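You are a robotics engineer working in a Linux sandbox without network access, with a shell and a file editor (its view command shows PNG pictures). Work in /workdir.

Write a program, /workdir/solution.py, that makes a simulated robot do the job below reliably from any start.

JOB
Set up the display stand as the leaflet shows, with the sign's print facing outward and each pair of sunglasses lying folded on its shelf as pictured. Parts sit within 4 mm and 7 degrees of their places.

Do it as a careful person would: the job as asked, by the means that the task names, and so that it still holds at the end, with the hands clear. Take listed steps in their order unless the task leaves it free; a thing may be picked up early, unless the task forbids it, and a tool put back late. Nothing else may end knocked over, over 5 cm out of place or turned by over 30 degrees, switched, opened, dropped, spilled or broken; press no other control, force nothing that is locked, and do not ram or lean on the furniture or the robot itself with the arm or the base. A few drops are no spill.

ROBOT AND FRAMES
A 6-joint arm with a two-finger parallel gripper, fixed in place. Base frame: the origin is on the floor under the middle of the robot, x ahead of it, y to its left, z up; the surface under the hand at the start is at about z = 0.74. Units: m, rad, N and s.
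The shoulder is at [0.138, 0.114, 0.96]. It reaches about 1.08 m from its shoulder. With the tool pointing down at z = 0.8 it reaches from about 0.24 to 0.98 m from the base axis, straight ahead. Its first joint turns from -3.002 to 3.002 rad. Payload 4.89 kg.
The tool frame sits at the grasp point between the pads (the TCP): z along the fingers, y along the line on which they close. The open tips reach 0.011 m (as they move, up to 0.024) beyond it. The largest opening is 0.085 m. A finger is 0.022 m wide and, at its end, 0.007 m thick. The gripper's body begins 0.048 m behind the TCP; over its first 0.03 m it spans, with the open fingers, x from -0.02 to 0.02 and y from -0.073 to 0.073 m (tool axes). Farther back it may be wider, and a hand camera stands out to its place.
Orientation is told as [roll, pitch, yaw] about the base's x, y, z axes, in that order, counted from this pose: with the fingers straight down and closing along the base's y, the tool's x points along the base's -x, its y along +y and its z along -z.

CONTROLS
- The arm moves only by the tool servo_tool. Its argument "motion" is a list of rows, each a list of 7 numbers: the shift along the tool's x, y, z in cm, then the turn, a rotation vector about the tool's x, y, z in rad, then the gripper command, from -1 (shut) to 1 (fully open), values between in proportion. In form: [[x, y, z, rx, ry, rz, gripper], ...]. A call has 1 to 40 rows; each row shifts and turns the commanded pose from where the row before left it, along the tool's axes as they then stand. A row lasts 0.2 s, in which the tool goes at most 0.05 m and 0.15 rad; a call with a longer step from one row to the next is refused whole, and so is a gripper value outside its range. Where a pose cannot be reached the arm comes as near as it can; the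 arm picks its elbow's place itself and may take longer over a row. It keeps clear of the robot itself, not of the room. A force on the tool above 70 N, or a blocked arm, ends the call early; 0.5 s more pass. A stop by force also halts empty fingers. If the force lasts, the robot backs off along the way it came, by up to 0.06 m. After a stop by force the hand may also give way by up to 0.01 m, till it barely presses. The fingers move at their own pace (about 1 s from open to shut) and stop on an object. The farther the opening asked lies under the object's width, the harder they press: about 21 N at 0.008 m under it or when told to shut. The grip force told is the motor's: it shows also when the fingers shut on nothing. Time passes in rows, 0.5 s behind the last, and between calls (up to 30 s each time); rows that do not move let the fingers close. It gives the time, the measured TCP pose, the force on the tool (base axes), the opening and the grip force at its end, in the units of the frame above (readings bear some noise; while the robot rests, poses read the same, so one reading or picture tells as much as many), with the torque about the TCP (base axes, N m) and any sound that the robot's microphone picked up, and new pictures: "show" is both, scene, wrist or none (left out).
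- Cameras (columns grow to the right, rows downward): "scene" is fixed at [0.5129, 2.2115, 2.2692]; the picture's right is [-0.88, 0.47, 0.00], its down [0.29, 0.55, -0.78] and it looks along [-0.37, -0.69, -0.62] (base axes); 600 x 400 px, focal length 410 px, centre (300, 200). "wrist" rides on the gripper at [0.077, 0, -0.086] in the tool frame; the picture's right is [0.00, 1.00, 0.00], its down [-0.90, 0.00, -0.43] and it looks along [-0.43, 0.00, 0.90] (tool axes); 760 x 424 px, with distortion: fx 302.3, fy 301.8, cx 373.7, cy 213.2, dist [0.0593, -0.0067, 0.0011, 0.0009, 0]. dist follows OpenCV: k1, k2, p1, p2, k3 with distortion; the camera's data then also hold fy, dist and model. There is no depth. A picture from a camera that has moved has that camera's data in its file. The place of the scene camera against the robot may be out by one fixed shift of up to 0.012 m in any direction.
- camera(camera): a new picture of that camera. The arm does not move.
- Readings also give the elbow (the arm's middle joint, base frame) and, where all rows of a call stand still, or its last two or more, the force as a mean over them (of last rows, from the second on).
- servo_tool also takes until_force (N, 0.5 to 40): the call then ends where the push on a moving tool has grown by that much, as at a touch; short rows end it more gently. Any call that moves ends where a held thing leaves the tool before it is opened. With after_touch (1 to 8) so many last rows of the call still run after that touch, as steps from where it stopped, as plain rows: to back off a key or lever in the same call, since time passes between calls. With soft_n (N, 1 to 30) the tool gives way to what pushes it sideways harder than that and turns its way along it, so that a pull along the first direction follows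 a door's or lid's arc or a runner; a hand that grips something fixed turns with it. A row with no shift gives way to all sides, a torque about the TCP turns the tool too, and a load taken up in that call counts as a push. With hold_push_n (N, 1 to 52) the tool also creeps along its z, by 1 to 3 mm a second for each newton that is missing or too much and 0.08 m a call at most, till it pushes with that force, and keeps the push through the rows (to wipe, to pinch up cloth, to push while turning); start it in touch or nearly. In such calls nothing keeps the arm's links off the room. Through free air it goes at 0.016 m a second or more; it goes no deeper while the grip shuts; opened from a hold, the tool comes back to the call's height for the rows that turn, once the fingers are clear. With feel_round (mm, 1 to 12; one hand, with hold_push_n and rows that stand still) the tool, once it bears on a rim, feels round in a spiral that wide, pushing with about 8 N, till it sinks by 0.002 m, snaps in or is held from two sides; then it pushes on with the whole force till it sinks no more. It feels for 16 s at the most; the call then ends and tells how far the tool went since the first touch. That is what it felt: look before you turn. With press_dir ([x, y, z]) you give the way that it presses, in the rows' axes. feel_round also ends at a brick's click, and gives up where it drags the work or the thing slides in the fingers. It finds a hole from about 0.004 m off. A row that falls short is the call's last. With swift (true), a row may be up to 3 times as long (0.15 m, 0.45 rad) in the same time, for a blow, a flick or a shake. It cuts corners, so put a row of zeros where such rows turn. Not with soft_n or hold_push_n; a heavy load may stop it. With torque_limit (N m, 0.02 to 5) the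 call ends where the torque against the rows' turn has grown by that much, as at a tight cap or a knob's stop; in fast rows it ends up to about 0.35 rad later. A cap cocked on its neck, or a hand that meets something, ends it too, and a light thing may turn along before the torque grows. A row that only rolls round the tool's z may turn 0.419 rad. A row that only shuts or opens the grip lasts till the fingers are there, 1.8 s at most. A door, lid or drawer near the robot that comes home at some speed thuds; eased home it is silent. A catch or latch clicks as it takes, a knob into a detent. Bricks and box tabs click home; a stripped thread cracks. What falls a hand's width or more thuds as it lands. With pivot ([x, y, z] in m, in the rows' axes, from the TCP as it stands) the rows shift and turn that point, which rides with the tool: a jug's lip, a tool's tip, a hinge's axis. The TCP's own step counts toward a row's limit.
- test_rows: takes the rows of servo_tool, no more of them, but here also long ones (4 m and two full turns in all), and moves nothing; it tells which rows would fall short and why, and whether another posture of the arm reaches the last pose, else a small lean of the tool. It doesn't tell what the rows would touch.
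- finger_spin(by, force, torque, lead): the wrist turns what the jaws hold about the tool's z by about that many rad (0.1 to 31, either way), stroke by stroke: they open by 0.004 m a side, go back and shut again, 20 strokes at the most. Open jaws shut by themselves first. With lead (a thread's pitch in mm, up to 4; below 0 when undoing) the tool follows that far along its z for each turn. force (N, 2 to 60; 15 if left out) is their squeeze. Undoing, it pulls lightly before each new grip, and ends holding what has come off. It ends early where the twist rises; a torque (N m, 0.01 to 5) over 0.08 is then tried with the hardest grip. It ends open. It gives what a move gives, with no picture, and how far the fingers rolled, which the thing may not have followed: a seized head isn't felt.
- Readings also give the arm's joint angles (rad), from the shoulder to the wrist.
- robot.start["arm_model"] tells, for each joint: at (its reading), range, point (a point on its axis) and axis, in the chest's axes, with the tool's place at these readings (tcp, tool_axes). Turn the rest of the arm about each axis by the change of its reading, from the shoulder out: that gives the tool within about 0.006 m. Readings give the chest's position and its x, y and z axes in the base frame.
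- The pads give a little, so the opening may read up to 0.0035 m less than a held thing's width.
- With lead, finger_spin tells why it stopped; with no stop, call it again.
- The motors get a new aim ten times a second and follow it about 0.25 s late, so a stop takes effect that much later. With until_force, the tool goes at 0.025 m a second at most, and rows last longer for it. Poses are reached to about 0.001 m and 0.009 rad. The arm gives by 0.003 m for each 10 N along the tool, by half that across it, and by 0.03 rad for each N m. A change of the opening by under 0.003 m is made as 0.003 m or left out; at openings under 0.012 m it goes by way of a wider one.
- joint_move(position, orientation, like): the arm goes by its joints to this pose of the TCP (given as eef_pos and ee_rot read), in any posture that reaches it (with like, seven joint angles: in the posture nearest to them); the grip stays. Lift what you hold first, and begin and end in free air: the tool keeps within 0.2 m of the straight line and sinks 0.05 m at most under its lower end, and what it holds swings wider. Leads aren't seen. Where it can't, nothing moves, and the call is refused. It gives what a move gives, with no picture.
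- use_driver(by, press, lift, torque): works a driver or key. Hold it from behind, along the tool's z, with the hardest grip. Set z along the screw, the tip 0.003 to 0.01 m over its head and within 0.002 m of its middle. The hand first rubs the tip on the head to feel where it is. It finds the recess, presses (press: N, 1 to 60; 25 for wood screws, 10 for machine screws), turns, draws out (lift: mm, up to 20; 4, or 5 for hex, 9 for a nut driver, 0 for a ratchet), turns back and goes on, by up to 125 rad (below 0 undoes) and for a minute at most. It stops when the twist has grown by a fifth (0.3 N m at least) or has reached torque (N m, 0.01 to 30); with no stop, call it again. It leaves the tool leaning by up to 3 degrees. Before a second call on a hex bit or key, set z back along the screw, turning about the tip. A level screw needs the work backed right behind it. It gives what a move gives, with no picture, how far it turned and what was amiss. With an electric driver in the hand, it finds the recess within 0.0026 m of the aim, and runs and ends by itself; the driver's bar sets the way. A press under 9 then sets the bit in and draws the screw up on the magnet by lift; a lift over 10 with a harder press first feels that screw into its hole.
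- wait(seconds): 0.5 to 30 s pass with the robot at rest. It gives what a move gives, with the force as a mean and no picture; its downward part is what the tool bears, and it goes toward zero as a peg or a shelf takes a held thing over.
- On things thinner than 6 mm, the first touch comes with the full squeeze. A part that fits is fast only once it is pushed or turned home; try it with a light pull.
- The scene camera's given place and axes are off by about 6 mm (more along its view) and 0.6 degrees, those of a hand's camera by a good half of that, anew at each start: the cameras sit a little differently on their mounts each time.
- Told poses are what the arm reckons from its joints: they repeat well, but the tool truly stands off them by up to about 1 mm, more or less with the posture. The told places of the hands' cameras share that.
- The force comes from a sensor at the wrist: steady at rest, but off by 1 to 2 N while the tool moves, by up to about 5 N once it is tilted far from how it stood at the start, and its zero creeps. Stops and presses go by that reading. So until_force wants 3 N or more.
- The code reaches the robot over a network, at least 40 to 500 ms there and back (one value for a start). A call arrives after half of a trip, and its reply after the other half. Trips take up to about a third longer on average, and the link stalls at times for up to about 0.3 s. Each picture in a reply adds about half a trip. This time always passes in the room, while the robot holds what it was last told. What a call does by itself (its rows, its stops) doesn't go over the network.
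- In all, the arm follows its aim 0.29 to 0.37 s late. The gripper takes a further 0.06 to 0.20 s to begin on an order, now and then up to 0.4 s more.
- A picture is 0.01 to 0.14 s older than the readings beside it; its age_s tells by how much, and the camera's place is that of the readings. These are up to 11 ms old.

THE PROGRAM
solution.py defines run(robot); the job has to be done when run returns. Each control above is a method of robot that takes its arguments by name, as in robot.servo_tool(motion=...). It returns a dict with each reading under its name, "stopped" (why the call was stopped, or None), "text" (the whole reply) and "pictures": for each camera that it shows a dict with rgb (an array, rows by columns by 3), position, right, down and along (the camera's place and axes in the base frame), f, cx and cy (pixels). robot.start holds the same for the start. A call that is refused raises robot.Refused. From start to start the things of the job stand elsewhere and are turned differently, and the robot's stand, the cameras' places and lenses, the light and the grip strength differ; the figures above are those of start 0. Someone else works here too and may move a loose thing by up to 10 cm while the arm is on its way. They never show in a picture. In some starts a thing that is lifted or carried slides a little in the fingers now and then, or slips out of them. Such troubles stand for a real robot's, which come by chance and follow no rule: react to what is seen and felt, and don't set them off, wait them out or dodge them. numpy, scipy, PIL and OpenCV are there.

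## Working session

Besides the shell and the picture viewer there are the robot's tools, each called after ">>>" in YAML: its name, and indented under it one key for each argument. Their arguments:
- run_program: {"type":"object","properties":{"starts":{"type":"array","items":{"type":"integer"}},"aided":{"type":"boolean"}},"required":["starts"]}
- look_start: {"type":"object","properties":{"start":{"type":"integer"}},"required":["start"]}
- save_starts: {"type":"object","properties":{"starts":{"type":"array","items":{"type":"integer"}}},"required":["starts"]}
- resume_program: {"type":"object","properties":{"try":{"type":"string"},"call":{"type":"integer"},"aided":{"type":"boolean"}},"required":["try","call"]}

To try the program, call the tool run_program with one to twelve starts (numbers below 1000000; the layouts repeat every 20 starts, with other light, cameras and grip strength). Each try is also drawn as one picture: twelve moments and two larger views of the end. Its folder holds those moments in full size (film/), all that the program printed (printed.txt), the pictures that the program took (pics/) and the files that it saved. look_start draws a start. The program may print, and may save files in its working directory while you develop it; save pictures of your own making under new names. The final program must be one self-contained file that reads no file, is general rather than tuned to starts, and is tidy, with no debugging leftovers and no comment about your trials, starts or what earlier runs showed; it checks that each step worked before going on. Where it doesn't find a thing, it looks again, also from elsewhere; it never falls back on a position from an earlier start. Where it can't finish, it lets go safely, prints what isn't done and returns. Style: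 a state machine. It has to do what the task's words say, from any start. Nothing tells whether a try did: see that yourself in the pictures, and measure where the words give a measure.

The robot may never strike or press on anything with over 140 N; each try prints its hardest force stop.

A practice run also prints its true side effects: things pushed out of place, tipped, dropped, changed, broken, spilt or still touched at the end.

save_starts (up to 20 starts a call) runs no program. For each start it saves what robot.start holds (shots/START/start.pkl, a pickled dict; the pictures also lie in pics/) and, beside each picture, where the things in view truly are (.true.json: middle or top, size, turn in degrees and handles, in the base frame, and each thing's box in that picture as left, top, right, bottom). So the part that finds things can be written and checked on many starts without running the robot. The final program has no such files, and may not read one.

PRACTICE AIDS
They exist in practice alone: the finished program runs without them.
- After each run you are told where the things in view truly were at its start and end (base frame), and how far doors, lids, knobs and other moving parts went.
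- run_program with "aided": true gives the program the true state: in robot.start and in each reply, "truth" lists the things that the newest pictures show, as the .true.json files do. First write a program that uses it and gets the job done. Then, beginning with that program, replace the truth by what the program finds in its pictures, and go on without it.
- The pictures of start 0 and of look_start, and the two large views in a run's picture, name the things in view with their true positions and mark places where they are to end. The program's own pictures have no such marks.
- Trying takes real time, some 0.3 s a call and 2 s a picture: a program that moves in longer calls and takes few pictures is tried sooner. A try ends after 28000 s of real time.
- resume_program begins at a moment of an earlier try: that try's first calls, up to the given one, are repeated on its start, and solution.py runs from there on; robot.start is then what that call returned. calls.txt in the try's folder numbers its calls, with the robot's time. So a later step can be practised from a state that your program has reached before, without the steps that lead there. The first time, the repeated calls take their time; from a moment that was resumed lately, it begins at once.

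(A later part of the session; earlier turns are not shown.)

```bash
cd /workdir && wc -l src/* && cat src/a_geometry.py
```

```text
  166 src/a_geometry.py
  395 src/b_vision.py
  460 src/c_models.py
  137 src/d_arm.py
  733 src/e_job.py
 1891 total
"""Sets up the sunglasses display stand as its leaflet shows."""
from itertools import product

import cv2
import numpy as np
from scipy.optimize import least_squares
from scipy.spatial import ConvexHull
from scipy.spatial.transform import Rotation

MM = 0.001
DEG = np.pi / 180
AHEAD, LEFT, UP = np.eye(3)


# ---------------------------------------------------------------- geometry

def turn(x=0.0, y=0.0, z=0.0):
    """Rotation matrix of a rotation vector."""
    return Rotation.from_rotvec([x, y, z]).as_matrix()


def rotvec(rot):
    return Rotation.from_matrix(rot).as_rotvec()


def frame(pos=(0, 0, 0), rot=None):
    pose = np.eye(4)
    pose[:3, 3] = pos
    if rot is not None:
        pose[:3, :3] = rot
    return pose


def inverse(pose):
    return frame(-pose[:3, :3].T @ pose[:3, 3], pose[:3, :3].T)


def carry(pose, points):
    """Points of a frame, seen from outside it."""
    return np.asarray(points, float) @ pose[:3, :3].T + pose[:3, 3]


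def shifted(pose, by):
    return frame(pose[:3, 3] + by, pose[:3, :3])


def swung(pose, point, spin):
    """A pose turned about a point by a rotation vector."""
    return frame(point, turn(*spin)) @ frame(-point) @ pose


def wrap(angle):
    return (angle + np.pi) % (2 * np.pi) - np.pi


def unit(vectors):
    return vectors / np.maximum(np.linalg.norm(vectors, axis=-1, keepdims=True), 1e-12)


def heading(vector):
    return np.arctan2(vector[1], vector[0])


def slant(pose):
    """The angle by which a frame's z leans from the vertical."""
    return np.arccos(np.clip(pose[2, 2], -1, 1))


def gap(a, b):
    """Distance and angle between two poses."""
    return np.linalg.norm(a[:3, 3] - b[:3, 3]), np.linalg.norm(rotvec(a[:3, :3].T @ b[:3, :3]))


def ramp(values, low, high):
    return np.clip((values - low) / (high - low), 0, 1)


class Box:
    """A block between two corners, given in the axes of a pose."""

    def __init__(self, low, high, pose=None):
        self.low, self.high = np.minimum(low, high).astype(float), np.maximum(low, high).astype(float)
        self.pose = np.eye(4) if pose is None else pose

    def at(self, pose):
        return Box(self.low, self.high, pose @ self.pose)

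    def grown(self, by):
        return Box(self.low - by, self.high + by, self.pose)

    def corners(self):
        picks = np.array([[i & 1, i >> 1 & 1, i >> 2] for i in range(8)])
        return carry(self.pose, self.low + picks * (self.high - self.low))

    def column(self):
        """The upright block that holds this one and all that lies under it."""
        longest = np.argmax((self.high - self.low) * np.linalg.norm(self.pose[:2, :3], axis=0))
        level = frame(rot=turn(z=heading(self.pose[:, longest])))
        corners = carry(inverse(level), self.corners())
        return Box(corners.min(0) * [1, 1, 0], corners.max(0), level)

    def skin(self, step):
        """Points on the faces."""
        counts = np.ceil((self.high - self.low) / step).astype(int) + 1
        index = np.indices(counts).reshape(3, -1).T
        index = index[((index == 0) | (index == counts - 1)).any(1)]
        return carry(self.pose, self.low + index / (counts - 1) * (self.high - self.low))

    def distance(self, points):
        """Distance of points from the block, below zero inside it."""
        local = carry(inverse(self.pose), points)
        out = np.maximum(self.low - local, local - self.high)
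        return np.linalg.norm(np.maximum(out, 0), axis=-1) + np.minimum(out.max(-1), 0)

    def hides(self, eye, points):
        """Whether the block stands between the eye and each point."""
        back = inverse(self.pose)
        start = carry(back, eye)
        way = carry(back, points) - start
        way[np.abs(way) < 1e-9] = 1e-9
        a, b = (self.low - start) / way, (self.high - start) / way
        enter, leave = np.minimum(a, b).max(-1), np.maximum(a, b).min(-1)
        return (enter < leave) & (enter < 1) & (leave > 0)


def block(x, y, z):
    """A box from its three spans in millimetres."""
    low, high = np.array([x, y, z], float).T * MM
    return Box(low, high)


# ---------------------------------------------------------------- the hand

MAX_OPENING = 0.085
FINGERS_DOWN = np.diag([-1.0, 1.0, -1.0])
CAMERA_MOUNT = frame([0.0768, 0, -0.086], turn(y=-25.43 * DEG) @ turn(z=np.pi / 2))


def tool_pose(reply):
    return frame(reply["eef_pos"], Rotation.from_euler("xyz", reply["ee_rot"]).as_matrix() @ FINGERS_DOWN)


def tip_reach(opening):
    """How far the fingertips stand beyond the tool's frame; the fingers swing on links."""
    return np.sqrt(0.05715 ** 2 - (opening / 2 - 0.0054) ** 2) - 0.0325


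def finger_boxes(opening):
    """Pads, finger backs and links, in the tool's frame."""
    tip, pad = tip_reach(opening) / MM, opening / 2 / MM
    boxes = []
    for side in (1, -1):
        boxes += [block((-11, 11), (side * pad, side * (pad + 8)), (tip - 38, tip)),
                  block((-8, 8), (side * pad, side * (pad + 15)), (tip - 38, tip - 7)),
                  block((-15, 15), (side * (pad + 1), side * (pad + 24)), (tip - 52, tip - 30)),
                  block((-20, 20), (side * max(pad - 8, 3), side * max(pad + 28, 48)), (-48, tip - 42))]
    return boxes


def knuckle_box(opening):
    half = 56 + 0.2 * opening / MM
    return block((-20, 20), (-half, half), (-70, -48))


BODY_BOXES = [block((-20, 20), (-73, 73), (-100, -70)), block((-42, 42), (-46, 46), (-150, -78)),
              block((40, 105), (-50, 50), (-135, -70)), block((-50, 50), (-50, 50), (-280, -150))]
```

```bash
cd /workdir && cat src/b_vision.py
```

```text
# ---------------------------------------------------------------- pictures

class Camera:
    """What is learnt about the hand's camera: its seat on the hand and its colour cast."""

    def __init__(self):
        self.mount = CAMERA_MOUNT
        self.cast = np.zeros(2)
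        self.level = 135.0

    def balance(self, views):
        """Takes the table top, the commonest near-grey that is not warm, as neutral."""
        tint = np.concatenate([view.tint()[::4, ::4][view.img[::4, ::4].min(2) > 60] for view in views])
        counts, edges = np.histogramdd(tint, bins=40, range=[(-0.3, 0.1), (-0.25, 0.2)])
        peak = np.unravel_index(cv2.GaussianBlur(counts, (0, 0), 1.5).argmax(), counts.shape)
        self.cast = np.array([(edge[i] + edge[i + 1]) / 2 for edge, i in zip(edges, peak)])
        for view in views:
            view.cues.clear()


def yellowness(img):
    """Near 0.8 on brass in any light, and the glints: small white or pale yellow patches next to brass."""
    red, green, blue = np.moveaxis(img, 2, 0)
    warm = 0.7 * red + 0.3 * green
    share = (warm - blue) / (warm + 12)
    beside, glints = cv2.dilate(share, np.ones((5, 5))) > 0.62, np.zeros_like(share)
    for glare in (green > 215, (green > 140) & (green > 0.91 * red) & (blue < 0.75 * green)):
        _, labels, stats, _ = cv2.connectedComponentsWithStats(glare.astype(np.uint8))
        on_brass = np.bincount(labels[beside], minlength=len(stats)) > 2
        glints[(on_brass & (stats[:, cv2.CC_STAT_AREA] < 1500))[labels]] = 1
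    glints = np.minimum(1.6 * cv2.GaussianBlur(glints, (0, 0), 0.8), 1)
    return share + np.maximum(0.75 - share, 0) * glints, glints


class View:
    """A picture of the hand's camera with the pose that it was taken from."""

    def __init__(self, camera, reply, load=()):
        picture = reply["pictures"]["wrist"]
        self.camera = camera
        self.tool = tool_pose(reply)
        img = cv2.GaussianBlur(np.asarray(picture["rgb"], np.float32), (0, 0), 0.7)
        yellow, self.glints = yellowness(img)
        self.layers = np.dstack([img, 160 * yellow])
        self.img = self.layers[..., :3]
        self.focal = np.array([picture["f"], picture.get("fy", picture["f"])])
        self.centre = np.array([picture["cx"], picture["cy"]])
        self.dist = np.array(picture.get("dist", np.zeros(5)), float)
        self.size = np.array(self.img.shape[1::-1])
        self.opening = min(reply["grip_width"], MAX_OPENING)
        self.hand = [box.at(self.tool) for box in finger_boxes(self.opening)]
        self.load = [box.at(self.tool) for box in load]
        self.cues = {}

    @property
    def eye(self):
        return carry(self.tool, self.camera.mount[:3, 3])

    def project(self, points, mount=None):
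        local = carry(inverse(self.tool @ (self.camera.mount if mount is None else mount)), points)
        depth = np.maximum(local[..., 2], 1e-3)
        x, y = np.clip(local[..., 0] / depth, -2, 2), np.clip(local[..., 1] / depth, -2, 2)
        k1, k2, p1, p2, k3 = self.dist
        r2 = x * x + y * y
        gain = 1 + r2 * (k1 + r2 * (k2 + r2 * k3))
        bent = [x * gain + 2 * p1 * x * y + p2 * (r2 + 2 * x * x), y * gain + p1 * (r2 + 2 * y * y) + 2 * p2 * x * y]
        return np.stack(bent, -1) * self.focal + self.centre

    def sees(self, points, blocks=()):
        """Whether each point lies in the picture and behind neither the hand nor one of the blocks."""
        pixels = self.project(points)
        seen = ((pixels > 4) & (pixels < self.size - 5)).all(-1)
        for box in [box.grown(0.7 * MM) for box in self.hand] + list(blocks):
            seen &= ~box.hides(self.eye, points)
        return seen

    @staticmethod
    def sample(image, pixels):
        return cv2.remap(image, pixels.astype(np.float32, copy=False), None, cv2.INTER_LINEAR)

    def tint(self):
        logs = np.log(self.img + 6)
        return logs[..., [0, 2]] - logs[..., 1:2]

    def cover(self, boxes):
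        """For each pixel, the height up to which it is accounted for by the hand or by one of (height, box)."""
        heights = np.zeros(self.img.shape[:2], np.float32)
        for height, box in sorted(boxes, key=lambda pair: pair[0]) + [(2, box) for box in self.hand + self.load]:
            pixels = self.project(box.grown(2 * MM).skin(0.015))
            pixels = pixels[(np.abs(pixels - self.centre) < 2 * self.focal).all(1)]
            if len(pixels):
                cv2.fillConvexPoly(heights, cv2.convexHull(pixels.astype(np.int32)), float(height))
        return heights

    def cue(self, name):
        """How much each pixel looks like the named stuff, from 0 to 1; "not ..." gives the rest."""
        if name.startswith("not "):
            return 1 - self.cue(name[4:])
        if not self.cues:
            self._find_cues()
        return self.cues[name]

    def _find_cues(self):
        red, blue = np.moveaxis(self.tint() - self.camera.cast, 2, 0)
        grey = self.img.mean(2)
        table = (np.abs(red) < 0.04) & (np.abs(blue) < 0.06) & (grey > 60) & (grey < 200)
        level = np.percentile(grey[table], 70) if table.mean() > 0.03 else self.camera.level
        light, brightest = grey / level, self.img.max(2) / level
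        cues = {
            "dark": ramp(brightest, 0.62, 0.42),
            "black": ramp(cv2.erode(brightest, np.ones((4, 4), np.uint8)), 0.75, 0.5),
            "white": ramp(light, 1.12, 1.28) * ramp(red - blue, 0.23, 0.15),
            "walnut": ramp(red, 0.12, 0.2) * ramp(light, 1.25, 1.05) * ramp(blue, -0.8, -0.6),
            "yellow": np.maximum(ramp(blue, -0.55, -0.85) * ramp(red, 0.0, 0.1), self.glints),
            "pink": ramp(red, 0.2, 0.32) * ramp(blue + 0.2 * red, 0.05, 0.15) * ramp(brightest, 0.6, 0.8),
            "teal": ramp(red, -0.2, -0.45),
            "print": ramp(cv2.morphologyEx(np.log(grey + 10), cv2.MORPH_TOPHAT, np.ones((9, 9), np.uint8)), 0.1, 0.4),
        }
        cues["table"] = ramp(np.hypot(1.6 * red, blue), 0.12, 0.07) * ramp(grey, 35, 55) * (1 - cues["white"])
        self.cues = {name: cue.astype(np.float32) for name, cue in cues.items()}


# ---------------------------------------------------------------- fitting outlines

ANY, BRIGHTER, DARKER, YELLOWER = (0, 0, 0, 0), (1, 1, 1, 0), (-1, -1, -1, 0), (0, 0, 0, 1)


class Edges:
    """Points on a thing's edges, each with the edge's way, the two faces that meet there and its shade.

    The shade is the red, green, blue and yellowness by which the thing differs from what lies beyond the edge.
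    An outline edge counts only where the thing ends against the background, any other while its first face shows.
    """

    FIELDS = ("points", "ways", "faces", "others", "shades", "outline")

    def __init__(self, points, ways, faces, others, shades=ANY, outline=False):
        self.points = np.asarray(points, float)
        self.ways, self.faces, self.others, self.shades = (
            np.broadcast_to(unit(np.asarray(v, float)), (len(points), np.shape(v)[-1]))
            for v in (ways, faces, others, shades))
        self.outline = np.broadcast_to(outline, len(self.points))

    def __add__(self, other):
        return Edges(*(np.concatenate([getattr(self, f), getattr(other, f)]) for f in self.FIELDS))

    def at(self, pose):
        turned = (vectors @ pose[:3, :3].T for vectors in (self.ways, self.faces, self.others))
        return Edges(carry(pose, self.points), *turned, self.shades, self.outline)

    def only(self, keep):
        return Edges(*(getattr(self, f)[keep] for f in self.FIELDS))


class Trace:
    """The contrast that one view shows across each visible edge point of a posed thing.

    Offsets count in pixels, or close up in the grain of the models.
    """

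    STEP = 0.5
    GRAIN = 0.5 * MM

    def __init__(self, view, edges, pose, blocks, reach):
        rot = pose[:3, :3]
        points = carry(pose, edges.points)
        sight = unit(view.eye - points)
        first, second = ((sight * (normals @ rot.T)).sum(1) for normals in (edges.faces, edges.others))
        keep = np.where(edges.outline, first * second < 0, first > 0.1)
        keep &= np.abs((sight * (edges.ways @ rot.T)).sum(1)) < 0.985
        self.in_front = int(keep.sum())
        keep[keep] = view.sees(points[keep], blocks)
        self.view, self.edges, self.points = view, edges.only(keep), points[keep]
        self.count = len(self.points)
        if not self.count:
            return
        self.pixels = view.project(self.points)
        along = unit(view.project(self.points + self.edges.ways @ rot.T * 1e-4) - self.pixels)
        outward = np.where(self.edges.outline[:, None], self.edges.faces + self.edges.others, self.edges.others)
        outward = view.project(self.points + outward @ rot.T * 1e-4) - self.pixels
        self.across = along[:, ::-1] * [1, -1]
        self.across *= np.where((self.across * outward).sum(1) < 0, -1, 1)[:, None]
        self.scale = np.maximum(1, self.GRAIN * view.focal[0] / np.linalg.norm(self.points - view.eye, axis=1))
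        self._read(along, reach)

    def _read(self, along, reach):
        steps = np.arange(-reach - 1, reach + 1.01, self.STEP)
        line = self.pixels[:, None] + steps[:, None] * (self.across * self.scale[:, None])[:, None]
        colour = np.mean([self.view.sample(self.view.layers, line + k * along[:, None]) for k in (-1.5, 0, 1.5)], 0)
        drop = colour[:, :-2] - colour[:, 2:]
        shades = self.edges.shades[:, None]
        size = np.where(shades.any(2), np.maximum((drop * shades).sum(2), 0), np.linalg.norm(drop[..., :3], axis=2))
        size /= np.sqrt(3)
        strongest = cv2.dilate(size, np.ones((1, 13), np.uint8))
        self.steps = steps[1:-1]
        before, after = np.roll(size, 1, 1), np.roll(size, -1, 1)
        peaks = (size > before) & (size >= after)
        peaks[:, [0, -1]] = False
        self.peak_weight = ramp(size, 1.5, 9) * (size / (strongest + 1e-6)) ** 2 * peaks
        self.peak_rank = self.peak_weight * (0.7 + 0.3 * ramp(size, 9, 30))
        self.peak_at = self.steps + self.STEP * peaks * (after - before) / (2 * (2 * size - before - after) + 1e-9)

    def offsets(self, points, mount=None):
        """How far across the edges these points show from the traced ones."""
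        return ((self.view.project(points, mount) - self.pixels) * self.across).sum(1) / self.scale

    def slopes(self, moves):
        return np.stack([self.offsets(self.points + move * 1e-4) for move in moves], 1) / 1e-4

    def match(self, expected, width):
        """The offset of the likeliest edge near each expected offset, and how far to trust it."""
        odds = self.peak_weight * np.exp(-0.5 * ((self.peak_at - expected[:, None]) / width) ** 2)
        total = odds.sum(1)
        return (odds * self.peak_at).sum(1) / (total + 1e-9), total / (total + 0.25)

    def hits(self):
        return (self.peak_weight * (np.abs(self.peak_at) < 1.2)).max(1) > 0.3


class Fit:
    """A pose with the share of its edges that the views confirm, all and the last alone, and the share they show."""

    def __init__(self, pose, quality=0.0, latest=0.0, shown=0.0):
        self.pose, self.quality, self.latest, self.shown = pose, quality, latest, shown


def best_shift(traces, slopes, rng):
    """Searches the moves, in units of their leeway, for the one that lays most edges on peaks of contrast."""
    peaks = np.concatenate([trace.peak_rank for trace in traces]).astype(np.float32)
    steps, rows = traces[0].steps, np.arange(len(peaks))
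    mean, spread = np.zeros(slopes.shape[1]), np.eye(slopes.shape[1])
    for blur in (5, 4, 3, 2, 1.5):
        smooth = np.max([np.roll(peaks, k, 1) * np.float32(np.exp(-0.5 * (k / blur) ** 2)) for k in range(-10, 11)], 0)
        tries = rng.multivariate_normal(mean, spread, 500)
        tries[0] = mean
        index = np.clip(np.rint((tries @ slopes.T - steps[0]) / Trace.STEP), 0, len(steps) - 1).astype(int)
        scores = smooth[rows, index].mean(1) * np.exp(-0.015 * (tries ** 2).sum(1))
        elite = tries[np.argsort(-scores)[:20]]
        mean = elite[:5].mean(0)
        spread = np.atleast_2d(np.cov(elite.T)) * 1.5 + 1e-4 * np.eye(len(mean))
    return mean


def fit_pose(edges, pose, views, leeway, blocks=(), own=(), axes=np.eye(3), about=None, held=False):
    """Moves a pose onto the pictures' edges.

    The leeway is three shifts (mm) and three turns (degrees) in the given axes. Blocks stand in the room and may
    hide edges; so may the thing's own boxes, which move with it, and the hand's load, unless the thing is held.
    """
    leeway = np.array(leeway) * np.repeat([MM, DEG], 3)
    free = np.nonzero(leeway)[0]
    about = pose[:3, 3] if about is None else about

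    def posed(state):
        step = np.zeros(6)
        step[free] = state * leeway[free]
        return shifted(swung(pose, about, axes @ step[3:]), axes @ step[:3])

    def read(state, reach):
        """The traces, how they shift with each free move, and the share of the edges that the best view shows."""
        now = posed(state)
        hiding = [*blocks, *(box.at(now) for box in own)]
        traces = [Trace(view, edges, now, hiding + ([] if held else view.load), reach) for view in views]
        shown = max(trace.count / max(trace.in_front, 1) for trace in traces)
        traces = [trace for trace in traces if trace.count]
        slopes = [trace.slopes([axes[:, i] if i < 3 else np.cross(axes[:, i - 3], trace.points - about)
                                for i in free]) * leeway[free] for trace in traces]
        return traces if sum(trace.count for trace in traces) >= 12 else [], slopes, shown

    def settle(state):
        for widths, reach in (((2, 1.5, 1, 1), 8), ((1, 0.8, 0.7, 0.7), 5), ((), 5)):
            traces, slopes, shown = read(state, reach)
            if not traces:
                return Fit(pose)
            every, step = np.concatenate(slopes), np.zeros(len(free))
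            for width in widths:
                found, trust = np.concatenate([trace.match(s @ step, width) for trace, s in zip(traces, slopes)], 1)
                weighted = every.T * trust * min(1, 40 / len(every))
                stiffness = weighted @ every / 0.25 + np.eye(len(free))
                step = np.linalg.solve(stiffness, weighted @ found / 0.25 - state)
            state = state + step
        hits = [trace.hits() for trace in traces]
        return Fit(posed(state), np.concatenate(hits).mean(), hits[-1].mean() * (traces[-1].view is views[-1]), shown)

    start = np.zeros(len(free))
    traces, slopes, _ = read(start, 30)
    if not traces:
        return Fit(pose)
    near, far = settle(start), settle(best_shift(traces, np.concatenate(slopes), np.random.default_rng(0)))
    return far if far.quality > near.quality else near


def calibrate(camera, edges, views, poses):
    """Finds the camera's seat from views of one level thing, each with its own fit; gives the thing's Fit."""
    start, first = camera.mount, frame(poses[-1][:3, 3], turn(z=heading(poses[-1][:, 0])))
    state = np.zeros(10)
    doubt = np.repeat([8 * MM, 0.8 * DEG], 3)

    def unpack(x):
        return start @ frame(x[:3], turn(*x[3:6])), frame(first[:3, 3] + x[6:9], turn(z=x[9]) @ first[:3, :3])

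    for width in (1.5, 1.5, 1, 0.7):
        traces = [trace for trace in (Trace(v, edges, p, (), 6) for v, p in zip(views, poses)) if trace.count]
        matches = [trace.match(np.zeros(trace.count), width) for trace in traces]

        def misses(x):
            mount, pose = unpack(x)
            return np.concatenate([x[:6] / doubt] + [
                np.sqrt(trust) * (trace.offsets(carry(pose, trace.edges.points), mount) - found)
                for trace, (found, trust) in zip(traces, matches)])

        state = least_squares(misses, state, x_scale=1e-3, loss="soft_l1").x
        camera.mount, pose = unpack(state)
        poses = [pose] * len(views)
    traces = [Trace(view, edges, pose, (), 5) for view in views]
    return Fit(pose, min(trace.hits().mean() for trace in traces if trace.count))


# ---------------------------------------------------------------- searching for things

class Chart:
    """A patch of the room seen from above: the views' cues, laid onto level planes."""

    def __init__(self, views, middle, radius, cell):
        self.views, self.middle, self.radius, self.cell = views, middle, radius, cell
        self.pad = int(0.25 / cell)
        self.size = 2 * int(radius / cell) + 1
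        steps = (np.arange(self.size + 2 * self.pad) - self.size // 2 - self.pad) * cell
        self.xs, self.ys = middle[0] + steps, middle[1] + steps
        self.index = np.stack(np.meshgrid(*[np.arange(len(steps)) / 4] * 2), -1).astype(np.float32)
        self.ignore(())

    def covers(self, pose, margin=0.0):
        return np.abs(pose[:2, 3] - self.middle[:2]).max() < self.radius + margin

    def ignore(self, boxes):
        """Leaves out the pixels that boxes account for, each of (height, box) on the planes under its height."""
        self.hidden = [view.cover(boxes) for view in self.views]
        self.layers = {}

    def blend(self, cue, pixels, heights):
        """The mean cue at some points, given by their pixels in each view; 0.4 where no view shows them."""
        total, seen = 0.2, 0.5
        for view, hidden, where in zip(self.views, self.hidden, pixels):
            free = View.sample(2 - hidden, where) > 2 - heights - 4 * MM
            total, seen = total + View.sample(view.cue(cue), where) * free, seen + free
        return np.float32(total / seen)

    def layer(self, cue, level):
        """The cue on the plane at so many cells' height."""
        if (cue, level) not in self.layers:
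            x, y = np.meshgrid(self.xs[::4], self.ys[::4], indexing="ij")
            plane = np.stack([x, y, np.full_like(x, level * self.cell)], -1)
            pixels = (View.sample(view.project(plane).astype(np.float32), self.index) for view in self.views)
            self.layers[cue, level] = self.blend(cue, pixels, level * self.cell)
        return self.layers[cue, level]

    def rate(self, marks, pose):
        """How well a thing in this pose suits the cues."""
        posed = [(cue, carry(pose, points)[None]) for cue, points in marks]
        rates = [self.blend(cue, [view.project(points) for view in self.views], points[..., 2]) for cue, points in posed]
        return np.prod([rate.mean() for rate in rates]) ** (1 / len(marks))

    def clearings(self, height):
        """Places on the bare table, and how far it is bare round each."""
        bare = self.layer("table", round(height / self.cell)) > 0.65
        room = cv2.distanceTransform(bare.astype(np.uint8), cv2.DIST_L2, 5)[::4, ::4] * self.cell
        i, j = np.nonzero(room)
        return np.stack([self.xs[4 * i], self.ys[4 * j], np.full(len(i), height)], 1), room[i, j]

    def score(self, marks, pose):
        """For each cell, how well a thing of this height and turn would suit the cues there."""
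        result = np.ones((self.size, self.size), np.float32)
        for cue, points in marks:
            total = np.zeros_like(result)
            spots = carry(pose, points) / self.cell
            for (i, j), level in zip(np.rint(spots[:, :2]).astype(int) + self.pad, np.rint(spots[:, 2] / 2) * 2):
                total += self.layer(cue, level)[i:i + self.size, j:j + self.size]
            result *= total / len(points)
        return result ** (1 / len(marks))

    def search(self, marks, rests, count):
        """The best few places for a thing that lies in one of the given rests: [(score, pose)]."""
        best, which = np.zeros((self.size, self.size), np.float32), np.zeros((self.size, self.size), int)
        for number, rest in enumerate(rests):
            score = self.score(marks, rest)
            which[score > best] = number
            best = np.maximum(best, score)
        found, apart = [], int(0.015 / self.cell)
        for _ in range(count):
            i, j = np.unravel_index(best.argmax(), best.shape)
            place = [self.xs[i + self.pad], self.ys[j + self.pad], 0]
            found.append((float(best[i, j]), shifted(rests[which[i, j]], place)))
            best[max(i - apart, 0):i + apart + 1, max(j - apart, 0):j + apart + 1] = 0
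        return found
```

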